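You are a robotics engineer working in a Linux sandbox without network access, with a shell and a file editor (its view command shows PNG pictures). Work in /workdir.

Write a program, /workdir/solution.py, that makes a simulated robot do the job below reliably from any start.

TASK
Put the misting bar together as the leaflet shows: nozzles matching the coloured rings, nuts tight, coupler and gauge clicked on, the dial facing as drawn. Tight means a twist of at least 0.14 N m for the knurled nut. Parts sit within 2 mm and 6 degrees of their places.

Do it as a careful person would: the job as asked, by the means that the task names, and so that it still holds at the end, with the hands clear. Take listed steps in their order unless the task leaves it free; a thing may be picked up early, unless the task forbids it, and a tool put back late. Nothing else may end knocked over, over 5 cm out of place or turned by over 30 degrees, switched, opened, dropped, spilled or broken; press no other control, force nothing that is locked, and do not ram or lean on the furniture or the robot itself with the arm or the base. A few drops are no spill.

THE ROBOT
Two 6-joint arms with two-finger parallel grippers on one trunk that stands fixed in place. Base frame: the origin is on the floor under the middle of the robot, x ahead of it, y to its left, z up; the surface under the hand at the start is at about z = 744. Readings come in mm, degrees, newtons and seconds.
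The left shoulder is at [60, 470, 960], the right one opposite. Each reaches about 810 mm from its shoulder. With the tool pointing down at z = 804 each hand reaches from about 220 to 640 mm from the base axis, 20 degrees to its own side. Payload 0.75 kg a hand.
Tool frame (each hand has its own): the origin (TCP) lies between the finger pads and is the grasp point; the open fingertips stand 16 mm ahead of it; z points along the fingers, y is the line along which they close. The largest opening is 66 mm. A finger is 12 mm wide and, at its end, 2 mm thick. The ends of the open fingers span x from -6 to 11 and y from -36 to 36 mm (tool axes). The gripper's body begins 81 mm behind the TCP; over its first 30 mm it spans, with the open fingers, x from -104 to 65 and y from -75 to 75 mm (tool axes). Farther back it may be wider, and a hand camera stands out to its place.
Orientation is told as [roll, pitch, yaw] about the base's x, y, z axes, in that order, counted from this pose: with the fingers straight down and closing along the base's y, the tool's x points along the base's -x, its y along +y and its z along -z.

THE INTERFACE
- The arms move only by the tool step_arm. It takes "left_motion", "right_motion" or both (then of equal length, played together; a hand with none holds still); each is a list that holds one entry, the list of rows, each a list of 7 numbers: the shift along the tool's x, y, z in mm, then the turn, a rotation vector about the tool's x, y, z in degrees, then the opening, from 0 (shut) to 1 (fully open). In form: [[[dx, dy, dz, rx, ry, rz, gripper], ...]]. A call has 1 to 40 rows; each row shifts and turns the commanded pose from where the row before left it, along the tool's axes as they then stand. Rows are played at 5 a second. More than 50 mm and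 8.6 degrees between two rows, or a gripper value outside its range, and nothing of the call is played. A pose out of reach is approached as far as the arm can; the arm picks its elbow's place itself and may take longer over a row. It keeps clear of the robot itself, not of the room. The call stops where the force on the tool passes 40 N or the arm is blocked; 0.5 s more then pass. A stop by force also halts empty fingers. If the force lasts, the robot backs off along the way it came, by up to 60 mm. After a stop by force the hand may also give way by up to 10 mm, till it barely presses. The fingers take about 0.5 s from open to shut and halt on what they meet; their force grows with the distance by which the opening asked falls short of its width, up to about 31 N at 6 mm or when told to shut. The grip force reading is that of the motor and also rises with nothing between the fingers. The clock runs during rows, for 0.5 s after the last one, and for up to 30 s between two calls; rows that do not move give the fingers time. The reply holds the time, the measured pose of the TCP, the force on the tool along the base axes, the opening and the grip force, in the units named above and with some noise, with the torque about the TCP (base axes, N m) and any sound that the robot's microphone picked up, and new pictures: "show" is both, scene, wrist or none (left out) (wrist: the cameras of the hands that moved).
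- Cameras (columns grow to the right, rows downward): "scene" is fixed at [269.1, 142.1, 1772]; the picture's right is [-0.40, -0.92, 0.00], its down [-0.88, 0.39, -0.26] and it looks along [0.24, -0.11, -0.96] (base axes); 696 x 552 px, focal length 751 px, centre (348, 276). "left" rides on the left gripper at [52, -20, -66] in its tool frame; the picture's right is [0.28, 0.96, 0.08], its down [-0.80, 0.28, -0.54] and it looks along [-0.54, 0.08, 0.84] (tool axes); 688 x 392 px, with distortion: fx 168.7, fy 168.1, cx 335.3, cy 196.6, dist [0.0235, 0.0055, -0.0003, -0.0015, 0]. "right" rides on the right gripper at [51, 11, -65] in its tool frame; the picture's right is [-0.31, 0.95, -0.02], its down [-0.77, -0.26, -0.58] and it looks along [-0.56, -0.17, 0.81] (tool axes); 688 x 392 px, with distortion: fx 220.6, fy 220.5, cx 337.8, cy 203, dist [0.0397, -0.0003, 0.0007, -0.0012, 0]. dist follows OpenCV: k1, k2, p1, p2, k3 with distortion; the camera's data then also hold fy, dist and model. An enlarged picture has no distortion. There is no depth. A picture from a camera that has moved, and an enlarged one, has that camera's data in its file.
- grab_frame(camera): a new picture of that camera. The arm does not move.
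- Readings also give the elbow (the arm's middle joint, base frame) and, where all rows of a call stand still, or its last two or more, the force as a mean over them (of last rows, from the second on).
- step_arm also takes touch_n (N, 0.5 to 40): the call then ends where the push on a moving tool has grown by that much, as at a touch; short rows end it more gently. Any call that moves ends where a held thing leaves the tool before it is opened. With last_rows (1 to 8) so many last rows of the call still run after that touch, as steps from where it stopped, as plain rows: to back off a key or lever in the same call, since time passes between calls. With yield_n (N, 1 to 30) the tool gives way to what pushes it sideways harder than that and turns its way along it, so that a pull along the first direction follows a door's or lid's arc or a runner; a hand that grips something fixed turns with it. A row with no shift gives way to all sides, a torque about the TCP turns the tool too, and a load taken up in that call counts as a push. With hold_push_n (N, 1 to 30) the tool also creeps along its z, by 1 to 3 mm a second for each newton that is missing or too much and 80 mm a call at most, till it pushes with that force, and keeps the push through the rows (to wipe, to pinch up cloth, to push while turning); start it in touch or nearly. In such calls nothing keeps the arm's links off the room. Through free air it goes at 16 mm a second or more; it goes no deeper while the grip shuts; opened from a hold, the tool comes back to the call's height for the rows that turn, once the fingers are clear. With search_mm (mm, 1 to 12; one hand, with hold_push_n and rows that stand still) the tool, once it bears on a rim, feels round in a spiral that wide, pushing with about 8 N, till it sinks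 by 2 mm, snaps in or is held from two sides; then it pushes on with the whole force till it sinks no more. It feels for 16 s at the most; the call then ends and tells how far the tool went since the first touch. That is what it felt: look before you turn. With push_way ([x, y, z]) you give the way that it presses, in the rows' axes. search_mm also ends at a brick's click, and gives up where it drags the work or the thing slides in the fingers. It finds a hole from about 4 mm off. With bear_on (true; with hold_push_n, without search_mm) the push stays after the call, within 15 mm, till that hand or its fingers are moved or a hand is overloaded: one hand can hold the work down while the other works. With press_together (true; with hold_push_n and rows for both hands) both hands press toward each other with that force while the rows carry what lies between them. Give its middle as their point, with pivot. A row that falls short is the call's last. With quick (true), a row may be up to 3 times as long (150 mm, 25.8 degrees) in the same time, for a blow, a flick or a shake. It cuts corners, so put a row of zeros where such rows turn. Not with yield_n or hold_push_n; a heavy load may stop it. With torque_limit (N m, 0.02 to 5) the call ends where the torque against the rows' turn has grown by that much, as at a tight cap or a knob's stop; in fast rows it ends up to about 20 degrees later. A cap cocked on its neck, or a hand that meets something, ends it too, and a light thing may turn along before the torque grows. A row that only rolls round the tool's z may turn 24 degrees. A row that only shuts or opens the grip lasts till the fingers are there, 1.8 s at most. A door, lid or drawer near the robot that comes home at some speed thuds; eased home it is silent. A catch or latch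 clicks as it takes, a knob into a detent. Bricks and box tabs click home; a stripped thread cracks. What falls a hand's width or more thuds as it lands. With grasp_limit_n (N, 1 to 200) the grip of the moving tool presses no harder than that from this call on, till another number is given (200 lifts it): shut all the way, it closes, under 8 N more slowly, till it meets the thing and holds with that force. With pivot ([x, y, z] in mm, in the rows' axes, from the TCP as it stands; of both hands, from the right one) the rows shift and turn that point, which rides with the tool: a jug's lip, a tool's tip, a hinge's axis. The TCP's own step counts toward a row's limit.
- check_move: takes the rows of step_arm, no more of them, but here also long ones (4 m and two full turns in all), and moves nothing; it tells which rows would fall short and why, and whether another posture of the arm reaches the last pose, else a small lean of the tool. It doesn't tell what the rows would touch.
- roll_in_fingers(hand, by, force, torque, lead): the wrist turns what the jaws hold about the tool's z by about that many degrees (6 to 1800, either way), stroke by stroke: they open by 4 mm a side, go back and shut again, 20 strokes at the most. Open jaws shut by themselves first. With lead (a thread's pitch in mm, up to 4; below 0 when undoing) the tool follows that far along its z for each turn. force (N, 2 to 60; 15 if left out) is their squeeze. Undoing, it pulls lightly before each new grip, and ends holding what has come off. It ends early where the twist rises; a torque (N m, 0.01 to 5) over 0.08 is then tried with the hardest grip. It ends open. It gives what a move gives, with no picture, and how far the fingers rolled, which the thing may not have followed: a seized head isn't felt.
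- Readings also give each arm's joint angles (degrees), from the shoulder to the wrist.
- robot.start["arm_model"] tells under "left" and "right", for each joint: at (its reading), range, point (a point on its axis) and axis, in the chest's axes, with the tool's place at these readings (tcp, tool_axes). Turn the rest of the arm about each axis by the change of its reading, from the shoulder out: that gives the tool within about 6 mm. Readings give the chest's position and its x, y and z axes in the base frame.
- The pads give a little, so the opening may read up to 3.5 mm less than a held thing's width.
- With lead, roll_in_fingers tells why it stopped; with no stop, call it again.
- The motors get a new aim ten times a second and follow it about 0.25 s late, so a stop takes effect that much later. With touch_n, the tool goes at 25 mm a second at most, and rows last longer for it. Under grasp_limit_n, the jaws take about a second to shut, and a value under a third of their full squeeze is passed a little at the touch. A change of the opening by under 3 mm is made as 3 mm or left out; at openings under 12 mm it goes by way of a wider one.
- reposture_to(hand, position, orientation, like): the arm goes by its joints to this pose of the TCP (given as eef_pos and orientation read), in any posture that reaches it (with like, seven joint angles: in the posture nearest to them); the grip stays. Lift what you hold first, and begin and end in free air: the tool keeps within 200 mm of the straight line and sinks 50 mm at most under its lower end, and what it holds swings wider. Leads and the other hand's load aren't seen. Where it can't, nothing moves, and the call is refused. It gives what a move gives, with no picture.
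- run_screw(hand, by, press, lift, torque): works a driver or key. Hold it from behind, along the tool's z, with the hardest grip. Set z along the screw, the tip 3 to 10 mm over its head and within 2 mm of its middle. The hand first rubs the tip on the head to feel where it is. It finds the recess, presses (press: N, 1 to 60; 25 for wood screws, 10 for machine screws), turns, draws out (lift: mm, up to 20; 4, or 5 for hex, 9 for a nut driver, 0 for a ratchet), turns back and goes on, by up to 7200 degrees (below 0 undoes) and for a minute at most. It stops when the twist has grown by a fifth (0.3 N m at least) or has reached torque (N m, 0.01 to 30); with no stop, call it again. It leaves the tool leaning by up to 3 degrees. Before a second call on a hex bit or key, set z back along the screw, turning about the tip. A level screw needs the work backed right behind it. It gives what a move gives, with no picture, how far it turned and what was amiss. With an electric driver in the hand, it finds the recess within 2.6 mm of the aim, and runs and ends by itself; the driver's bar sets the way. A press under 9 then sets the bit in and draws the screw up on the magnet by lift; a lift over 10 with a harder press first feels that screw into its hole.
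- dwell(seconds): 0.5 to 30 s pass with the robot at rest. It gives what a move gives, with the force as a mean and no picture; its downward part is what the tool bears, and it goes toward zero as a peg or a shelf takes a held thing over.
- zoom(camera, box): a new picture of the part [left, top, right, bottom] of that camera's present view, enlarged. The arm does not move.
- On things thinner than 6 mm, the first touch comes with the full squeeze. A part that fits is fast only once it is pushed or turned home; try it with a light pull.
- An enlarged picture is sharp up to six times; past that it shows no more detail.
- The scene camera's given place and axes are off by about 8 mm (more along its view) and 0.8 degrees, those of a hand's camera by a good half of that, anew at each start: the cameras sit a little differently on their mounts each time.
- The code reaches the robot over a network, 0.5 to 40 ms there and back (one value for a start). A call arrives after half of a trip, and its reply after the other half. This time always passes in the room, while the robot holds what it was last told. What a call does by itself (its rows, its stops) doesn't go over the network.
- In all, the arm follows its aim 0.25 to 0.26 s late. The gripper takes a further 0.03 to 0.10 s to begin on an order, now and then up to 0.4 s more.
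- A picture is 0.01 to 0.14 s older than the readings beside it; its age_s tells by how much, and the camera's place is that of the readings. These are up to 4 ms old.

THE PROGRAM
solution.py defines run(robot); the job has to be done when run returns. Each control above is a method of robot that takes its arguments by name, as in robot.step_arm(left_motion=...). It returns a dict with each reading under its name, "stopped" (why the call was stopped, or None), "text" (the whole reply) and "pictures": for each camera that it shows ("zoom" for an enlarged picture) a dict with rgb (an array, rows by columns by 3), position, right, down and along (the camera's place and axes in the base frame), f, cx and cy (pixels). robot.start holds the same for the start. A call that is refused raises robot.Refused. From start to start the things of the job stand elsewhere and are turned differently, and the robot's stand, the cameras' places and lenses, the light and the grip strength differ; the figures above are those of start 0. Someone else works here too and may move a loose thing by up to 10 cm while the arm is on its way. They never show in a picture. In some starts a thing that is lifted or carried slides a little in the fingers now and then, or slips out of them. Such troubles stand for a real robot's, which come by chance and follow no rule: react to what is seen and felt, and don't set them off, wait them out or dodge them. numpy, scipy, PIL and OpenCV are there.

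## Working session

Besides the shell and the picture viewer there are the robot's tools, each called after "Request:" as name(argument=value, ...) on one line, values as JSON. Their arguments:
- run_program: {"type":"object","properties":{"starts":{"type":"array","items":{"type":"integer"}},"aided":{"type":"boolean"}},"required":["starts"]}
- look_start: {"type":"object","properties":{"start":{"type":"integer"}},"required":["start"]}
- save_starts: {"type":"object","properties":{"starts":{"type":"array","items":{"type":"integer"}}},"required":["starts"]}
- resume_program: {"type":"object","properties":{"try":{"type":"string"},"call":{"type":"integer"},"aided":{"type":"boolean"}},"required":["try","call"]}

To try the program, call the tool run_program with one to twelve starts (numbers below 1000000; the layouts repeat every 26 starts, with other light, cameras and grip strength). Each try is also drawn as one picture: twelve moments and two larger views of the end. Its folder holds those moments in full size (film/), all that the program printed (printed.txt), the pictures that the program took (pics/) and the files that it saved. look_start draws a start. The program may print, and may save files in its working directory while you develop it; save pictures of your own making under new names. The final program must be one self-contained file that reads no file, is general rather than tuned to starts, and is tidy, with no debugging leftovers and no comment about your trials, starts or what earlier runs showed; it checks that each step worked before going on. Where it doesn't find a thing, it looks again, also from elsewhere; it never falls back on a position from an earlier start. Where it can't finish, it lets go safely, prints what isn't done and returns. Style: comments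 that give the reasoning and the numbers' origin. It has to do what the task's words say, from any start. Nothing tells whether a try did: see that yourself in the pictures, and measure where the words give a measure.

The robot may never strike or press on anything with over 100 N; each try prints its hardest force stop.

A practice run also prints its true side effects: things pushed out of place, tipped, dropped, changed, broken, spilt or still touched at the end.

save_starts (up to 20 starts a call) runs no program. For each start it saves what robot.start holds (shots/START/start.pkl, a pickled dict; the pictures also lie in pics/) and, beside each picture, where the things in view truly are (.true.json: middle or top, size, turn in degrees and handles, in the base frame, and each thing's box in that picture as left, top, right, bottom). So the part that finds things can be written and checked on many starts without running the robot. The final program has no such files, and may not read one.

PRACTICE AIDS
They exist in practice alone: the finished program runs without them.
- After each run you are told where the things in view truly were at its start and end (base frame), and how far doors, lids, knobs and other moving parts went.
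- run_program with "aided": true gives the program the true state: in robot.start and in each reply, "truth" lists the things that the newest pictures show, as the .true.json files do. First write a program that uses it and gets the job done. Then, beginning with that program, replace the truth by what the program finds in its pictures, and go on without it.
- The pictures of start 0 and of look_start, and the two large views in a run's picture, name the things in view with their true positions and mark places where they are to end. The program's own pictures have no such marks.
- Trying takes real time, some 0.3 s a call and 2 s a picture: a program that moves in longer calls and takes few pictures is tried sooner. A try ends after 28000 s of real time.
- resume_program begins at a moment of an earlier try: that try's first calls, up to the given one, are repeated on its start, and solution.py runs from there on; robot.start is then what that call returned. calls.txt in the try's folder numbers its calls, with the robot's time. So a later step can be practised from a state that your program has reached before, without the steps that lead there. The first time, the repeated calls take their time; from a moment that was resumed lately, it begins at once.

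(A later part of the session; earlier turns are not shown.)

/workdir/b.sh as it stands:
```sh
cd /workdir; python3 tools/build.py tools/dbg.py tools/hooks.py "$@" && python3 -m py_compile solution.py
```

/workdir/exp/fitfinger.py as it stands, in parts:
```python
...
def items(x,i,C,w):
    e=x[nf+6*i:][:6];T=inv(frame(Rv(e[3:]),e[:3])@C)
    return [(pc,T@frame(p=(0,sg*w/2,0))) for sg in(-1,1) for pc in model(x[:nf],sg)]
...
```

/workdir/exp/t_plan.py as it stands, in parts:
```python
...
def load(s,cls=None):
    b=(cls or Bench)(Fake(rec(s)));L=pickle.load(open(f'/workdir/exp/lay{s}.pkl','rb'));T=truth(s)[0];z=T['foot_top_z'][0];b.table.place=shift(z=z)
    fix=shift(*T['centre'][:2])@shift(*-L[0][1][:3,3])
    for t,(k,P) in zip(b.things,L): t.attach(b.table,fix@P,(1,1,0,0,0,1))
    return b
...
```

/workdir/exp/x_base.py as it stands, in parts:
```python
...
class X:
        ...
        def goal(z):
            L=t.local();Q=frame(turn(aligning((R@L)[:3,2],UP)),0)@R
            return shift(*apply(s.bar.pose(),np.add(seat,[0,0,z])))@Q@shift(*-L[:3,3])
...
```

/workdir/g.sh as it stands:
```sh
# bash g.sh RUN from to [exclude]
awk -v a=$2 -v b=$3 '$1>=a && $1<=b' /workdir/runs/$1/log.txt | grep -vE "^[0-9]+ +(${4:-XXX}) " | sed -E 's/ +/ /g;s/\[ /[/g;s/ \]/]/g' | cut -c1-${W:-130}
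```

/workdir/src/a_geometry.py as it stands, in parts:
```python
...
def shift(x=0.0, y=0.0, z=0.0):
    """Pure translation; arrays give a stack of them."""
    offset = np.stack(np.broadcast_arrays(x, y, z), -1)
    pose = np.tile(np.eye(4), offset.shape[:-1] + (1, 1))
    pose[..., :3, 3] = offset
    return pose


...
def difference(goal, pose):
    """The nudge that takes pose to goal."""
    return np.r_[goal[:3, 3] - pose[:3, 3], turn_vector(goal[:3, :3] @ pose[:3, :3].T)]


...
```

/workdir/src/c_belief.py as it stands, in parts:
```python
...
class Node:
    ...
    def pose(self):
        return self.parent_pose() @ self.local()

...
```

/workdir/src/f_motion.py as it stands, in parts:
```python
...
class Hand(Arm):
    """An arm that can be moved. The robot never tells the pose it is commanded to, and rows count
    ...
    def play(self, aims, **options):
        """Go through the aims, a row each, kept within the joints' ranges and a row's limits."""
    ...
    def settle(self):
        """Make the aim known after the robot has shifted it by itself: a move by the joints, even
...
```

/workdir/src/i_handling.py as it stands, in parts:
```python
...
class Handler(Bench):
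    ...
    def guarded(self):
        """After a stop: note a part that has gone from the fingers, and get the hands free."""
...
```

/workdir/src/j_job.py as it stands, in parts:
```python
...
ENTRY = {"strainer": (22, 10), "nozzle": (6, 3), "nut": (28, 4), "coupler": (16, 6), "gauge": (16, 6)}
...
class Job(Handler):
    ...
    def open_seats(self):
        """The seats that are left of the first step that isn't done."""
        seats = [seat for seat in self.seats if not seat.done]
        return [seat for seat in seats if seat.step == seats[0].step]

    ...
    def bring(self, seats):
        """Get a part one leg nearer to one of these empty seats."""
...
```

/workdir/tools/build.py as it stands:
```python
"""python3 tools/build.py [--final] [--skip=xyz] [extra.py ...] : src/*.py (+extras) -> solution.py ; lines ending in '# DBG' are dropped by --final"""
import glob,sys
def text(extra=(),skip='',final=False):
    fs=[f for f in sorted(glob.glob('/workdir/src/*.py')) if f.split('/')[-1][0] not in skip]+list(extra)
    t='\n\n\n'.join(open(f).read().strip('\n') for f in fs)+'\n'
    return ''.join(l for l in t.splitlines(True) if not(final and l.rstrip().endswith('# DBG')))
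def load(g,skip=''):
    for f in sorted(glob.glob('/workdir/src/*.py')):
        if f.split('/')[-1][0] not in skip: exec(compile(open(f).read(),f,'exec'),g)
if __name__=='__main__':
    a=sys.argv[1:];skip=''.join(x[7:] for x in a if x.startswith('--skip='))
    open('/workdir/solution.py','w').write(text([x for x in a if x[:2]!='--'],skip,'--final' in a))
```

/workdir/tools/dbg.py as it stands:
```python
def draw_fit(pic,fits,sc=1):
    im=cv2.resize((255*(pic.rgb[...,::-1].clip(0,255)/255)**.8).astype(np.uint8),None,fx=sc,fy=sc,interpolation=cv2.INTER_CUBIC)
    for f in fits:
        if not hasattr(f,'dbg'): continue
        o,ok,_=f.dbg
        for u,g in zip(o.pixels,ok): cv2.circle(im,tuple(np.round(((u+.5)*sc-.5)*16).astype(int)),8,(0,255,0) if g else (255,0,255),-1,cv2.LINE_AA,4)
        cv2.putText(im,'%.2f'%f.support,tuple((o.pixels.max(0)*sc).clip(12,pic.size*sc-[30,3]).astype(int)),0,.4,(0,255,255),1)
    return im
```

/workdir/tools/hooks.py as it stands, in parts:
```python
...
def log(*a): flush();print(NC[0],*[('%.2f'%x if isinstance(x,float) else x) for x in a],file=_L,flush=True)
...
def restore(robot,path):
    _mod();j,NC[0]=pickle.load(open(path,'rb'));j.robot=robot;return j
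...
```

```bash
cd /workdir && W=170 bash g.sh 040_start35 815 874 "land|sink"; ls runs/040_start35/d08[1-7]*.jpg | tr '\n' ' '; cat tools/mont.py; python3 - <<'EOF'
import json
t=json.load(open('/workdir/shots/9/pics/000_scene.true.json'));t=t if isinstance(t,list) else t['things']
print([x for x in t if 'gauge' in str(x.get('name',x))][:1])
EOF
```

```text
817 SAVED p32
817 LEG gauge [578.3 -83.1] right cost 13.9 to [265. 31.6 747.8] lean [21.4 20.6]
820 see right bar0.95/215 lea1.00/62 gau0.97/246
823 landed 0 [0.5 0.8 -0.2 0.3 -0.4 0.4]
824 took gauge 23.90 25.60
828 see right bar1.00/35
829 see right gau0.77/237
832 landed 0 [0.3 0.7 0.8 0.3 -0.4 0.]
837 see right bar1.00/25 gau0.76/235
837 LEG gauge [264.6 31.4] right cost 5.6 to 188 lean [55.7 54.1]
839 see right rac0.91/286 gau0.72/198 +gau0.74/229 gau0.72/232
839 LEG gauge [264.2 32.2] right cost 5.9 to 188 lean [55.3 54.1]
841 see right bar0.80/50 rac0.86/291 gau0.76/227
844 landed 0 [0.8 -1.5 -0.3 0.3 0.4 0.2]
845 took gauge 37.20 38.80
848 see right bar0.83/255
849 see right gau0.83/142
852 landed 0 [-0.1 0.3 -0. -0.2 0.4 0.1]
857 inserted gauge 188 -0.07
860 see right bar0.88/302
861 see right gau0.79/121
861 seated True [0.2 0. 1.1 1. 2.7 4.6]
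861 SAVED p33
864 see right bar0.89/347 gau0.84/115
867 landed 0 [0.1 0.4 -0.2 0.7 -0.7 0.4]
868 took gauge 16.90 18.00
869 press 15 [-10.4 -8.4 6.5] [-0.9 0.3 -0.5]
870 TEXT step_arm heard: snap
runs/040_start35/d0820.jpg runs/040_start35/d0828.jpg runs/040_start35/d0829.jpg runs/040_start35/d0837.jpg runs/040_start35/d0839.jpg runs/040_start35/d0841.jpg runs/040_start35/d0848.jpg runs/040_start35/d0849.jpg runs/040_start35/d0860.jpg runs/040_start35/d0861.jpg runs/040_start35/d0864.jpg import sys,cv2,numpy as np
def mont(files,out,cols=3,scale=1.0,label=True):
    ims=[]
    for f in files:
        im=cv2.imread(f) if isinstance(f,str) else f
        if scale!=1: im=cv2.resize(im,None,fx=scale,fy=scale,interpolation=cv2.INTER_AREA if scale<1 else cv2.INTER_CUBIC)
        if label and isinstance(f,str):
            t=f.replace('pics/','')[-34:]
            cv2.putText(im,t,(4,14),0,0.45,(0,0,0),3);cv2.putText(im,t,(4,14),0,0.45,(0,255,255),1)
        ims.append(im)
    h=max(i.shape[0] for i in ims);w=max(i.shape[1] for i in ims)
    rows=(len(ims)+cols-1)//cols
    M=np.zeros((rows*h,cols*w,3),np.uint8)
    for k,i in enumerate(ims):
        M[k//cols*h:k//cols*h+i.shape[0],k%cols*w:k%cols*w+i.shape[1]]=i
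    cv2.imwrite(out,M)
if __name__=='__main__':
    mont(sys.argv[4:],sys.argv[1],int(sys.argv[2]),float(sys.argv[3]))
[]
```

```bash
cd /workdir && rm -f v/a.png; python3 tools/mont.py v/a.png 2 0.9 runs/040_start35/d08{20,29,39,49,61,64}.jpg
```

```text
(no output)
```

View /workdir/v/a.png

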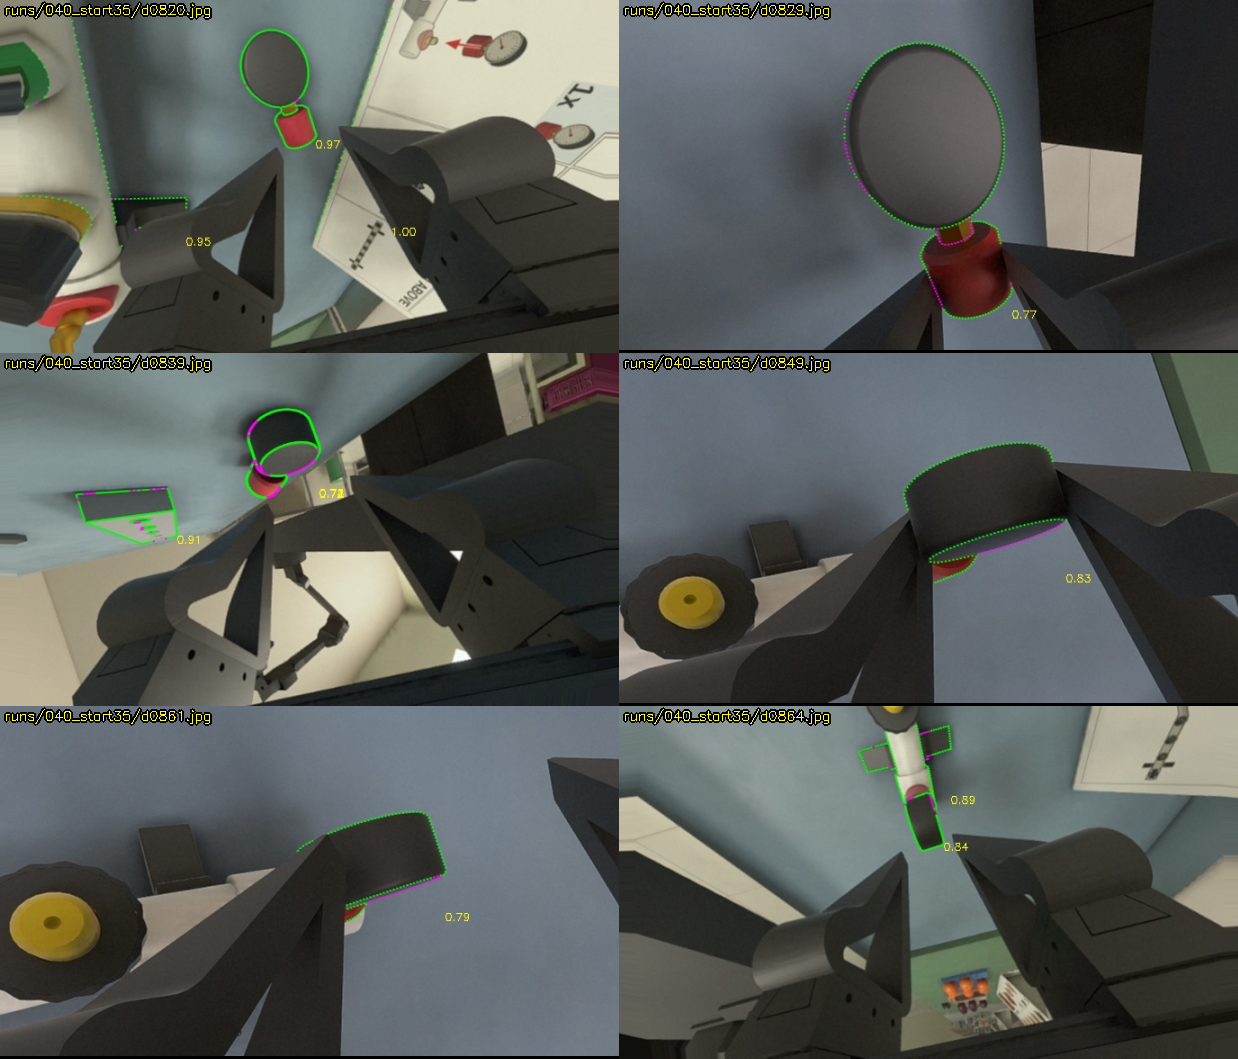

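```bash
cd /workdir && W=150 bash g.sh 040_start26 266 332 "XX" | grep -vE "^(269|27[0-2]) land"; rm -f v/a.png; ls runs/040_start26/d0{27,28,29,30,31,32}*.jpg | tr '\n' ' ' | sed 's/runs.040_start26.//g'
```

```text
267 see right nut1.00/116
267 land right [0.1 -0.7 -41.3 0.2 0. -0.1] [0. -0.6 -0.7] 118.87
268 land right [-0.6 -1. -14.4 0. -0. -0.2] [-0.6 -1.3 -0.7] 119.07
271 took nut 30.60 31.60
274 see right bar0.89/252 gau0.82/129 nut0.73/132 nut0.95/120
275 see right nut0.97/71
275 land right [-0.9 0.4 -23.4 1.2 0. 0.] [-1.3 0.2 1.6] 60.42
276 land right [3. 0.7 -4.5 0.3 0.1 -0.1] [1.5 0.9 5.3] 64.26
277 land right [1.5 0.9 -4.5 0.1 0.3 -0.2] [2.1 0. 2.3] 64.25
278 land right [1.3 1.7 1.4 0.3 -0.1 -0.2] [3.1 1.4 3.7] 64.27
278 landed 0 [1.3 1.7 1.4 0.3 -0.1 -0.2]
279 sink [-0.8 -0.9 27.5 -0.3 0.1 0.2] [2.3 2.2 4.3] [-2.4 -1.7 2.5]
280 sink [0.2 -0.4 23.7 -0.2 -0. 0.1] [1.7 2.2 3.6] [-0.7 -1. 1.]
281 sink [-0. -0.6 18.9 -0.4 0.2 0.2] [1.9 2.6 3.9] [-4.6 -3.7 1.9]
282 sink [0.9 0.5 15.2 -0.2 -0. 0.2] [0.8 1.9 3.1] [-0.8 -1.1 1.9]
283 sink [1.1 0.6 12.2 0. -0.2 0.2] [-0. 1.6 1.6] [2. 1.5 1.8]
284 sink [0.9 0.7 9.4 0.1 -0.2 0.1] [-0.5 1.1 -0.1] [2.3 1.4 7.3]
284 inserted nut 120 9.38
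285 LEG nut [470. -129.] right cost 0.0 to 120 lean [90. 0.]
287 see right bar0.84/232 nut0.92/92 nut0.90/129 nut1.00/49
287 unseated yellow nozzle 120
289 see scene yel0.00/41
290 see scene yel0.00/52
291 see scene yel0.00/40
292 see scene 
293 see scene yel0.00/54
294 see scene 
295 see scene 
297 see left bar0.95/1099 lea0.99/347 rac0.97/746 gau1.00/148 nut1.00/57 nut1.00/125 yel0.00/70
300 see right bar0.99/582 lea0.97/96 rac0.98/337 cou0.93/41
303 see left bar0.97/170 lea0.99/332 gau0.93/241 cou0.89/173 yel0.00/24
306 see right bar0.88/280 lea0.92/153 cou0.93/130
308 see right bar0.94/450 lea1.00/382 gau1.00/56 cou0.87/113 nut0.69/26 nut1.00/111 yel0.00/18
311 see left bar0.94/914 lea1.00/89 nut0.78/64 nut0.91/121 nut1.00/96 yel0.00/25
314 see right bar0.90/170 lea0.94/245 gau0.89/113 cou0.84/135
317 see left bar0.97/155 lea1.00/83 gau0.93/198 yel0.00/78
319 see left bar0.99/252 lea1.00/121 rac0.97/430 nut0.90/122
321 see left lea1.00/147
324 see right bar0.77/240 +yel0.96/46 yel0.78/46
326 see right bar0.96/377 lea1.00/151 rac0.97/8 yel0.00/52
326 gone yellow nozzle [460.4 -121.9 744.5]
326 see right nut0.90/132 nut0.92/109 yel0.00/34
327 see right nut0.96/77
327 land right [0.6 1.1 -33.4 -0.1 0.7 0.] [1.4 1.5 1.3] 81.24
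328 land right [3.1 2.8 -8.4 0.6 -0.3 -0.1] [4.4 4.1 4.5] 81.28
329 land right [-0.2 0.7 -1.6 0.6 -0.5 -0.1] [4.1 4.5 5.8] 80.03
330 land right [0.5 -0.3 -0.2 0.6 -0.5 -0.1] [2.4 5.4 5.5] 79.85
330 landed 0 [0.5 -0.3 -0.2 0.6 -0.5 -0.1]
331 sink [-0.7 0.5 2.3 -0.6 0.5 0.1] [3.6 4.6 4.9] [-5. -6.1 2.3]
332 sink [-0.3 1.1 0. -0.5 0.5 0.1] [3.6 3.6 3.9] [-3.3 -7. 2.2]
d0274.jpg d0275.jpg d0287.jpg d0289.jpg d0290.jpg d0291.jpg d0292.jpg d0293.jpg d0294.jpg d0295.jpg d0297.jpg d0300.jpg d0303.jpg d0306.jpg d0308.jpg d0311.jpg d0314.jpg d0317.jpg d0319.jpg d0321.jpg d0324.jpg d0326.jpg d0327.jpg 
```

```bash
cd /workdir && rm -f v/a.png; python3 tools/mont.py v/a.png 2 0.9 runs/040_start26/d0{274,275,287,300,324,326}.jpg
```

```text
(no output)
```

View /workdir/v/a.png

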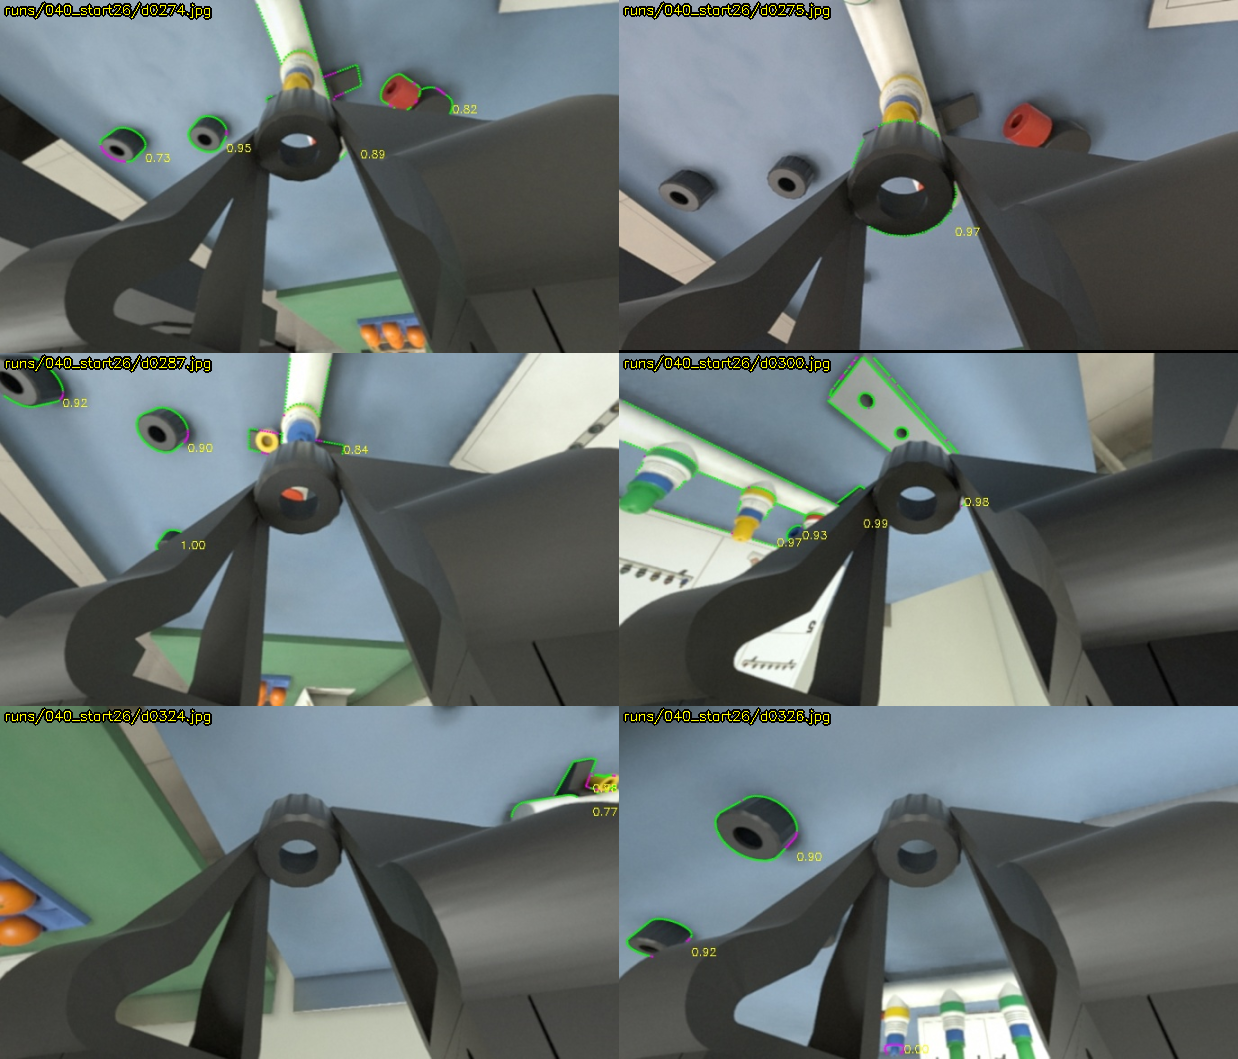

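```bash
cd /workdir && grep -lE "inserted" runs/0[234]*/log.txt | wc -l; grep -hE "inserted nut" runs/03[3-9]*/log.txt runs/04*/log.txt | awk '{n++; if($NF>2) printf "%s ",$NF} END{print "of",n}'; grep -E "thud|left the|leaves" runs/0[234]*/log.txt | cut -c1-170; grep -hE "inserted (red|yellow|green)" runs/03[3-9]*/log.txt runs/04*/log.txt | awk '{n++; if($NF>2) printf "%s ",$NF} END{print "of",n}'; grep -hE "inserted str" runs/03[3-9]*/log.txt runs/04*/log.txt | awk '{n++; if($NF>4) printf "%s ",$NF} END{print "of",n}'; cat exp/x9.py; grep SAVED runs/040_start26/log.txt
```

```text
34
9.35 8.46 10.85 8.14 9.38 of 141
runs/022_start1/log.txt:144 TEXT step_arm heard: thud
runs/030_start1/log.txt:952 TEXT step_arm stopped in row 6 (right hand): the held thing left the tool; the commanded pose is now the measured one
runs/032_start0/log.txt:982 TEXT step_arm heard: thud |  | stopped in row 13 (left hand): the held thing left the tool; the commanded pose is now the measured one
runs/032_start0/log.txt:982 BLOCKED stopped in row 13 (left hand): the held thing left the tool; the commanded pose is now the measured one
runs/032_start1/log.txt:949 TEXT step_arm heard: thud |  | stopped in row 29 (right hand): the held thing left the tool; the commanded pose is now the measured one
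runs/032_start1/log.txt:949 BLOCKED stopped in row 29 (right hand): the held thing left the tool; the commanded pose is now the measured one
runs/034_start4/log.txt:482 TEXT step_arm stopped in row 6 (left hand): the held thing left the tool; the commanded pose is now the measured one
runs/034_start4/log.txt:482 BLOCKED stopped in row 6 (left hand): the held thing left the tool; the commanded pose is now the measured one ['click_on', 'let_go', 'lift', 
runs/035_start14/log.txt:456 TEXT step_arm stopped in row 7 (right hand): the held thing left the tool; the commanded pose is now the measured one
runs/035_start14/log.txt:456 BLOCKED stopped in row 7 (right hand): the held thing left the tool; the commanded pose is now the measured one ['bring', 'take', 'lift', 'nu
runs/035_start4/log.txt:381 TEXT step_arm heard: thud
4.48 4.61 7.19 6.53 of 144
4.04 4.19 21.15 of 141
def run(robot):
    j=restore(robot,'/workdir/runs/036_start12/seized.pkl');h=j.hands[1];c=j.clicks;P=h.pose()
    for push in (8,12,15,18,21,24,27,30):
        if j.clicks==c:
            h.press([h.aim]*10,push,yield_n=2);log('P',push,h.force,difference(h.pose(),P),h.torque*10)
    j.call('dwell',seconds=1);log('after',h.force,difference(h.pose(),P))
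    h.settle();j.call('dwell',seconds=1);log('settled',h.force,difference(h.pose(),P))
    h.grip(52);log('open',h.force,difference(h.pose(),P));j.lift(h);j.look(h)
26 SAVED prep
159 SAVED p10
264 SAVED p20
```

```bash
cd /workdir && cat > exp/x10.py <<'EOF'
def run(robot):
    j=restore(robot,'/workdir/runs/040_start26/p20.pkl');ENTRY['nut']=(28,14)
    ah=j.aim_held
    for off in [(2.5,1),(-2.5,1),(0,2.7),(1,-3),(3,0)]:
        j.aim_held=lambda h,p,pl: shift(*off)@ah(h,p,pl)
        E=[s for s in j.open_seats() if not s.part]
        log('OFF',off);j.bring(E)
EOF
bash b.sh exp/x10.py
```

```text
(no output)
```

Request:
resume_program(try="040_start26", call=264)

```text
start 26: the program crashed; ended at 495 s after 33 calls; force stops 0; side effects: mb nut0 is still touched; picture: runs/041_start26/film.png
truly, at the start (base frame, mm): misting bar middle [484.0, -5.0, 767.0], turned -95.0 degrees; strainer middle [353.0, 374.0, 753.0], turned -83.0 degrees; red nozzle middle [325.0, 15.0, 744.0], turned 150.0 degrees; strainer middle [533.0, 295.0, 753.0], turned 46.0 degrees; yellow nozzle middle [533.0, -284.0, 744.0], turned -91.0 degrees; strainer middle [560.0, 11.0, 753.0], turned 168.0 degrees; green nozzle middle [280.0, 203.0, 744.0], turned 146.0 degrees; strainer middle [268.0, 79.0, 753.0], turned -40.0 degrees; green nozzle middle [552.0, -132.0, 744.0], turned -84.0 degrees; strainer middle [367.0, -26.0, 753.0], turned 142.0 degrees; yellow nozzle middle [267.0, 7.0, 744.0], turned -11.0 degrees; knurled nut middle [259.0, -120.0, 745.0], turned 142.0 degrees; knurled nut middle [352.0, -149.0, 745.0], turned 23.0 degrees; knurled nut middle [393.0, -357.0, 745.0], turned -175.0 degrees; knurled nut middle [315.0, -297.0, 745.0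], turned -49.0 degrees; knurled nut middle [431.0, 240.0, 745.0], turned 136.0 degrees
truly, at the end (base frame, mm): misting bar middle [484.0, -6.0, 767.0], turned -95.0 degrees; strainer middle [495.0, 113.0, 795.0], turned 114.0 degrees; red nozzle middle [495.0, 113.0, 817.0], turned 96.0 degrees; yellow nozzle middle [472.0, -125.0, 817.0], turned 175.0 degrees; strainer middle [484.0, -6.0, 795.0], turned 151.0 degrees; green nozzle middle [484.0, -7.0, 817.0], turned -109.0 degrees; strainer middle [478.0, -65.0, 795.0], turned -138.0 degrees; green nozzle middle [479.0, -65.0, 817.0], turned -150.0 degrees; strainer middle [472.0, -125.0, 795.0], turned 48.0 degrees; yellow nozzle middle [490.0, 54.0, 817.0], turned 124.0 degrees; knurled nut middle [472.0, -125.0, 869.0], turned 41.0 degrees; knurled nut middle [352.0, -149.0, 745.0], turned 23.0 degrees; knurled nut middle [474.0, -124.0, 817.0], turned 90.0 degrees; knurled nut middle [315.0, -297.0, 745.0], turned -49.0 degrees; knurled nut middle [431.0, 240.0, 745.0], turned 136.0 degrees; hose coupler middle [601.0, 137.0, 748.0], turned 60.0 degrees
Traceback (most recent call last):
  File "solution.py", line 1917, in run
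    log('OFF',off);j.bring(E)
                   ~~~~~~~^^^
  File "solution.py", line 1726, in bring
    raise Unfinished(f"no {seats[0].kind} was found")
<run_path>.Unfinished: no strainer was found
```

```bash
cd /workdir; d=$(ls runs | tail -1); echo $d; grep -B2 -A3 -E "inserted" runs/$d/log.txt | grep -vE " see " | sed -E 's/ +/ /g' | cut -c1-120
```

```text
041_start26
283 sink [ 0.1 0.5 12.4 -0.1 -0.1 0. ] [-0.1 1.5 0.9] [1.7 1.6 2.5]
284 sink [ 0.5 0.9 11.6 0.1 -0.2 0. ] [-0.6 0.8 -2.9] [ 3.2 2.6 12.8]
284 inserted nut 120 11.62
288 seated None [0. 0. 0. 0. 0. 0.]
```

```bash
cd /workdir && W=150 bash g.sh 041_start26 284 300 XX; rm -f v/a.png; python3 tools/mont.py v/a.png 2 0.9 runs/041_start26/d0{287,288}.jpg
```

```text
284 sink [0.5 0.9 11.6 0.1 -0.2 0.] [-0.6 0.8 -2.9] [3.2 2.6 12.8]
284 inserted nut 120 11.62
287 see right bar0.86/412 gau0.79/99 nut0.71/133 nut0.94/112 nut1.00/85
288 see right nut0.49/88
288 seated None [0. 0. 0. 0. 0. 0.]
288 OFF (-2.5, 1)
288 LEG nut [261.3 -119.8] right cost 0.0 to 120 lean [0. 0.]
290 see right bar0.86/535 lea0.83/108 gau1.00/59 nut1.00/116 nut1.00/114 nut0.86/33 nut0.52/76
290 unseated yellow nozzle 120
290 land right [-0.4 0.5 -40.1 0. -0.3 0.1] [-0.4 0.5 -0.2] 107.30
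291 land right [0.5 0.7 -12.4 0.3 -0.1 0.1] [-0.4 1.4 1.5] 107.68
292 land right [0.5 0.5 -5.3 0.3 -0.1 0.1] [0.1 1.9 0.5] 107.64
293 land right [1.6 1.8 2. 0.7 -0.3 0.1] [1.7 3.8 2.5] 107.68
293 landed 0 [1.6 1.8 2. 0.7 -0.3 0.1]
294 took nut 30.60 31.60
297 see right bar0.76/255 gau0.86/119 nut0.95/121 yel0.08/28 nut0.56/43
297 unseated strainer 120
297 OFF (0, 2.7)
```

View /workdir/v/a.png

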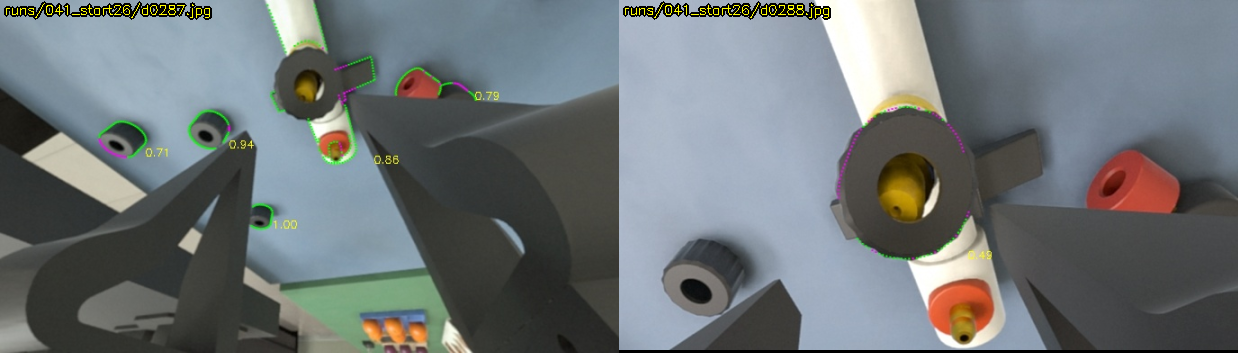

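```bash
cd /workdir && cat > exp/x10.py <<'EOF'
_sink=Hand.sink
def sink(self,goal,push=5):
    left=_sink(self,goal,push)
    for k in range(2):
      if 4<left<14:
        r=self.play([self.aim]*2,hold_push_n=3,push_way=(-self.pose()[2,:3]).tolist(),search_mm=4)
        left=self.pose()[2,3]-goal[2,3];log('SEARCHED',left,difference(self.pose(),goal),self.force,r['time_s'])
        self.settle()
    return left
Hand.sink=sink
def run(robot):
    j=restore(robot,'/workdir/runs/040_start26/p20.pkl')
    ah=j.aim_held
    for off in [(2.5,1),(-2.5,1),(0,2.7),(1,-3),(3,0)]:
        j.aim_held=lambda h,p,pl: shift(*off)@ah(h,p,pl)
        E=[s for s in j.open_seats() if not s.part]
        with j.guarded(): log('OFF',off,j.bar.pose()[:2,3]);j.bring(E)
EOF
bash b.sh exp/x10.py
```

```text
(no output)
```

Request:
resume_program(try="040_start26", call=264)

```text
start 26: the program ran to its end; ended at 630 s after 105 calls; force stops 0; side effects: mb nut2 is still touched; picture: runs/042_start26/film.png
truly, at the start (base frame, mm): misting bar middle [484.0, -5.0, 767.0], turned -95.0 degrees; strainer middle [353.0, 374.0, 753.0], turned -83.0 degrees; red nozzle middle [325.0, 15.0, 744.0], turned 150.0 degrees; strainer middle [533.0, 295.0, 753.0], turned 46.0 degrees; yellow nozzle middle [533.0, -284.0, 744.0], turned -91.0 degrees; strainer middle [560.0, 11.0, 753.0], turned 168.0 degrees; green nozzle middle [280.0, 203.0, 744.0], turned 146.0 degrees; strainer middle [268.0, 79.0, 753.0], turned -40.0 degrees; green nozzle middle [552.0, -132.0, 744.0], turned -84.0 degrees; strainer middle [367.0, -26.0, 753.0], turned 142.0 degrees; yellow nozzle middle [267.0, 7.0, 744.0], turned -11.0 degrees; knurled nut middle [259.0, -120.0, 745.0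], turned 142.0 degrees; knurled nut middle [352.0, -149.0, 745.0], turned 23.0 degrees; knurled nut middle [393.0, -357.0, 745.0], turned -175.0 degrees; knurled nut middle [315.0, -297.0, 745.0], turned -49.0 degrees; knurled nut middle [431.0, 240.0, 745.0], turned 136.0 degrees
truly, at the end (base frame, mm): misting bar middle [481.0, -13.0, 767.0], turned -96.0 degrees; strainer middle [494.0, 106.0, 795.0], turned 110.0 degrees; red nozzle middle [494.0, 106.0, 817.0], turned 90.0 degrees; strainer middle [488.0, 46.0, 795.0], turned -53.0 degrees; yellow nozzle middle [468.0, -133.0, 817.0], turned -147.0 degrees; strainer middle [481.0, -13.0, 795.0], turned 154.0 degrees; green nozzle middle [481.0, -14.0, 817.0], turned -106.0 degrees; strainer middle [475.0, -73.0, 795.0], turned -135.0 degrees; green nozzle middle [475.0, -73.0, 817.0], turned -147.0 degrees; strainer middle [468.0, -132.0, 795.0], turned 93.0 degrees; yellow nozzle middle [489.0, 46.0, 817.0], turned 142.0 degrees; knurled nut middle [259.0, -120.0, 745.0], turned 142.0 degrees; knurled nut middle [352.0, -149.0, 745.0], turned 23.0 degrees; knurled nut middle [469.0, -132.0, 854.0], turned -61.0 degrees; knurled nut middle [315.0, -297.0, 745.0], turned -49.0 degrees; knurled nut middle [431.0, 240.0, 745.0], turned 136.0 degrees
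```

```bash
cd /workdir; d=$(ls runs | tail -1); echo $d; grep -B1 -E "TEXT|inserted|OFF|BLOCK" runs/$d/log.txt | grep -vE " see |^--" | sed -E 's/ +/ /g' | cut -c1-250
```

```text
042_start26
264 OFF (2.5, 1) [485.6 -5.5]
289 sink [ 0.9 0.9 11.5 0.8 -1. 0.8] [-0. -0.7 -2.1] [ 4.1 2.9 15.6]
290 TEXT step_arm the right tool went since the first touch: [1.2, -1.6, -11.7] | stopped in row 2 (right hand): it sank and bears again, or is held from two sides; the commanded pose is now the measured one
290 BLOCKED stopped in row 2 (right hand): it sank and bears again, or is held from two sides; the commanded pose is now the measured one ['bring', 'insert', 'sink']
294 OFF (-2.5, 1) [485.7 -5.4]
308 sink [ 0.9 0.3 10. 1.3 -1.4 0.2] [-0. -0.6 -1.6] [0.5 0.6 6.6]
309 TEXT step_arm the right tool went since the first touch: [1.2, -4.9, -10.5] | stopped in row 2 (right hand): it sank and bears again, or is held from two sides; the commanded pose is now the measured one
309 BLOCKED stopped in row 2 (right hand): it sank and bears again, or is held from two sides; the commanded pose is now the measured one ['bring', 'insert', 'sink']
313 OFF (0, 2.7) [485.6 -5.6]
327 sink [ 1. 0.2 10.1 0.4 -0.3 -0.1] [-1. 1.2 -5.6] [ 1.6 -0.1 20.2]
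328 TEXT step_arm the right tool went since the first touch: [-1.6, 3.5, 0.0]
328 SEARCHED 10.25 [-0.9 3.7 10.3 0.1 -0.3 -0.5] [7.2 3.6 6.5] 558.20
330 TEXT step_arm the right tool went since the first touch: [1.4, 0.8, 0.3]
330 SEARCHED 10.56 [ 0.5 3.7 10.6 -0.7 0.4 -0.7] [ 1.8 -0.1 2. ] 575.90
331 inserted nut 120 10.56
332 OFF (1, -3) [485.6 -5.7]
346 sink [ 1. 0.5 10.1 0.1 -0.1 0.5] [-0.7 -0.3 -5.1] [ 1.5 1.1 16.4]
347 TEXT step_arm the right tool went since the first touch: [1.8, 4.3, -11.6] | stopped in row 2 (right hand): it sank and bears again, or is held from two sides; the commanded pose is now the measured one
347 BLOCKED stopped in row 2 (right hand): it sank and bears again, or is held from two sides; the commanded pose is now the measured one ['bring', 'insert', 'sink']
351 OFF (3, 0) [485.2 -6.3]
364 sink [ 1.1 0.5 11.1 1. -1. 0.6] [-0.4 0.3 -0.4] [ 6.3 4.5 13.4]
365 TEXT step_arm the right tool went since the first touch: [-0.3, -0.1, -11.7] | stopped in row 2 (right hand): it sank and bears again, or is held from two sides; the commanded pose is now the measured one
365 BLOCKED stopped in row 2 (right hand): it sank and bears again, or is held from two sides; the commanded pose is now the measured one ['bring', 'insert', 'sink']
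```

```bash
cd /workdir && rm -f v/a.png; fs=""; for r in 040_start34 040_start41 040_start36 039_start22; do n=$(grep -m1 "took gauge" runs/$r/log.txt | cut -d' ' -f1); a=$(awk -v n=$n '$1<n && $2=="see"{k=$1} END{print k}' runs/$r/log.txt); b=$(awk -v n=$n '$1>n && $2=="see" && NF==4 && $4~/^gau/{print $1;exit}' runs/$r/log.txt); fs="$fs runs/$r/d$(printf %04d $a).jpg runs/$r/d$(printf %04d $b).jpg"; done; python3 tools/mont.py v/a.png 2 0.8 $fs
```

```text
(no output)
```

View /workdir/v/a.png

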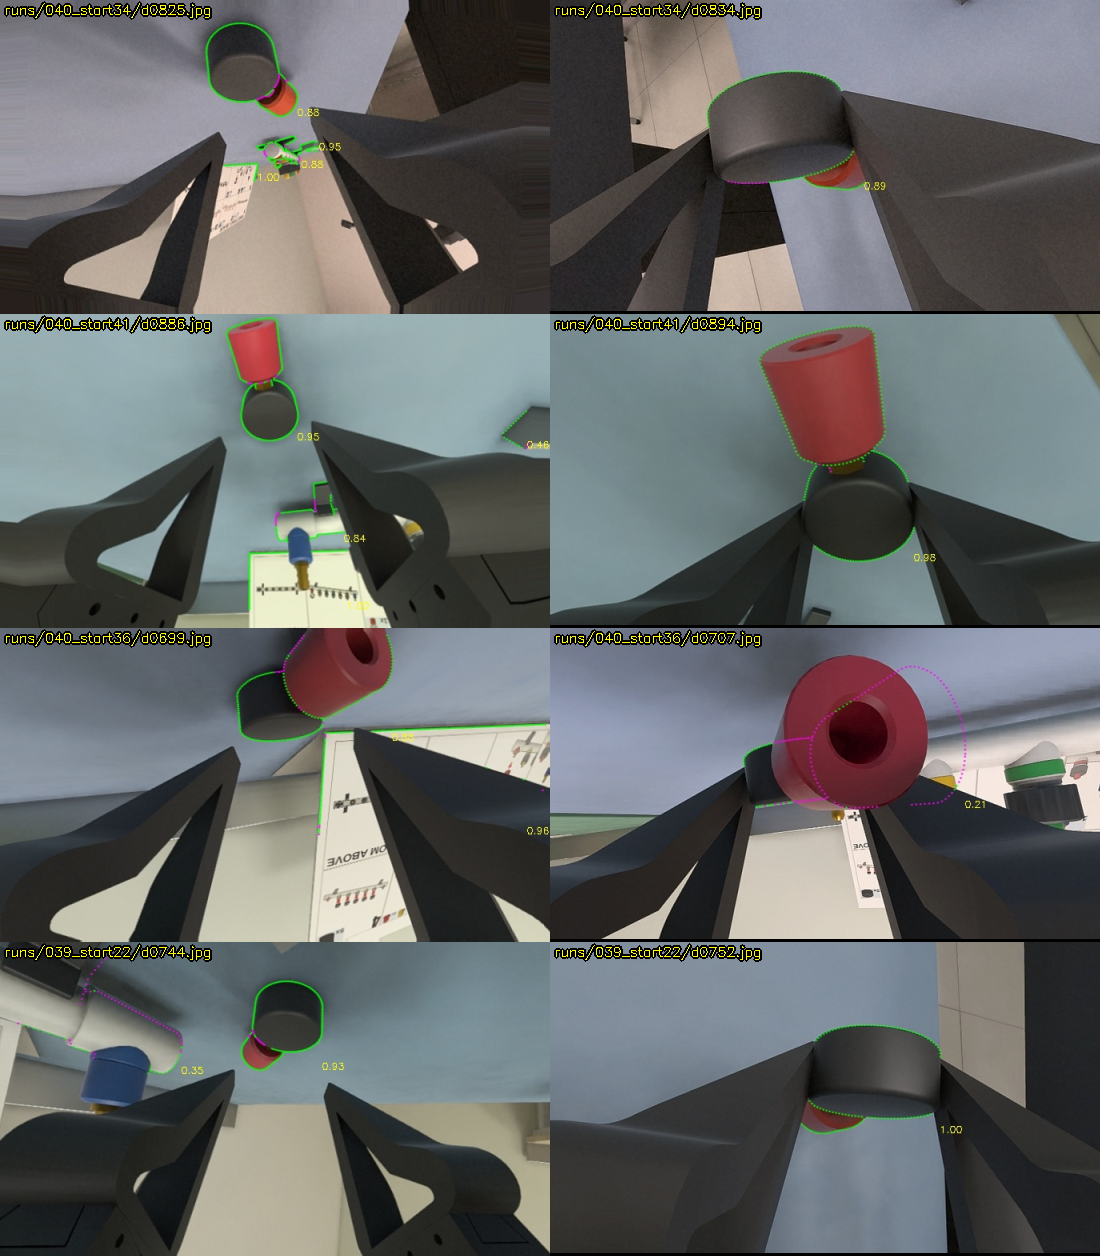

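```bash
cd /workdir && python3 - <<'EOF'
import glob,re,collections,numpy as np
D=collections.defaultdict(list);S=collections.defaultdict(list)
for f in sorted(glob.glob('/workdir/runs/03[4589]*/log.txt')+glob.glob('/workdir/runs/040*/log.txt')):
    L=[l.split() for l in open(f)]
    for a,b in zip(L,L[1:]):
        if len(a)==4 and a[1]=='see' and b[1] in('land','seated'):
            m=re.match(r'([a-z]+)([\d.]+)/(\d+)',a[3])
            if m: (D if b[1]=='land' else S)[m[1]].append((float(m[2]),int(m[3]),f[14:-8]+':'+a[0]))
for X in D,S:
  for k,v in X.items(): print(k,len(v),np.percentile([x[0] for x in v],[5,25,50]).round(2),'len',min(x[1] for x in v),[x for x in v if x[0]<0.62 or x[1]<22])
  print()
EOF
```

```text
str 146 [0.72 0.81 0.87] len 46 []
gre 56 [0.73 0.77 0.81] len 42 []
yel 68 [0.67 0.76 0.82] len 35 [(0.57, 49, '035_start2:162'), (0.58, 50, '040_start41:246')]
red 35 [0.7  0.75 0.84] len 47 []
nut 160 [0.84 0.95 0.97] len 46 []
cou 35 [0.66 0.72 0.75] len 113 [(0.59, 127, '034_start8:452')]
gau 50 [0.65 0.81 0.92] len 69 [(0.21, 159, '040_start36:707'), (0.57, 95, '040_start36:751')]
bar 3 [0.93 0.94 0.96] len 342 []

str 140 [0.95 0.97 0.98] len 35 []
gre 56 [0.92 0.94 0.97] len 52 []
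yel 56 [0.96 0.97 0.98] len 49 []
red 28 [0.91 0.97 0.98] len 45 []
nut 136 [0.8  0.88 0.92] len 69 []
cou 20 [0.61 0.78 0.82] len 98 [(0.61, 109, '035_start14:435'), (0.58, 105, '035_start17:417')]
gau 19 [0.92 0.97 0.98] len 38 []
```

```bash
cd /workdir; rm -f v/a.png; python3 tools/mont.py v/a.png 2 0.9 runs/035_start17/d0417.jpg runs/035_start14/d0435.jpg runs/034_start8/d0452.jpg runs/040_start36/d0751.jpg
```

```text
(no output)
```

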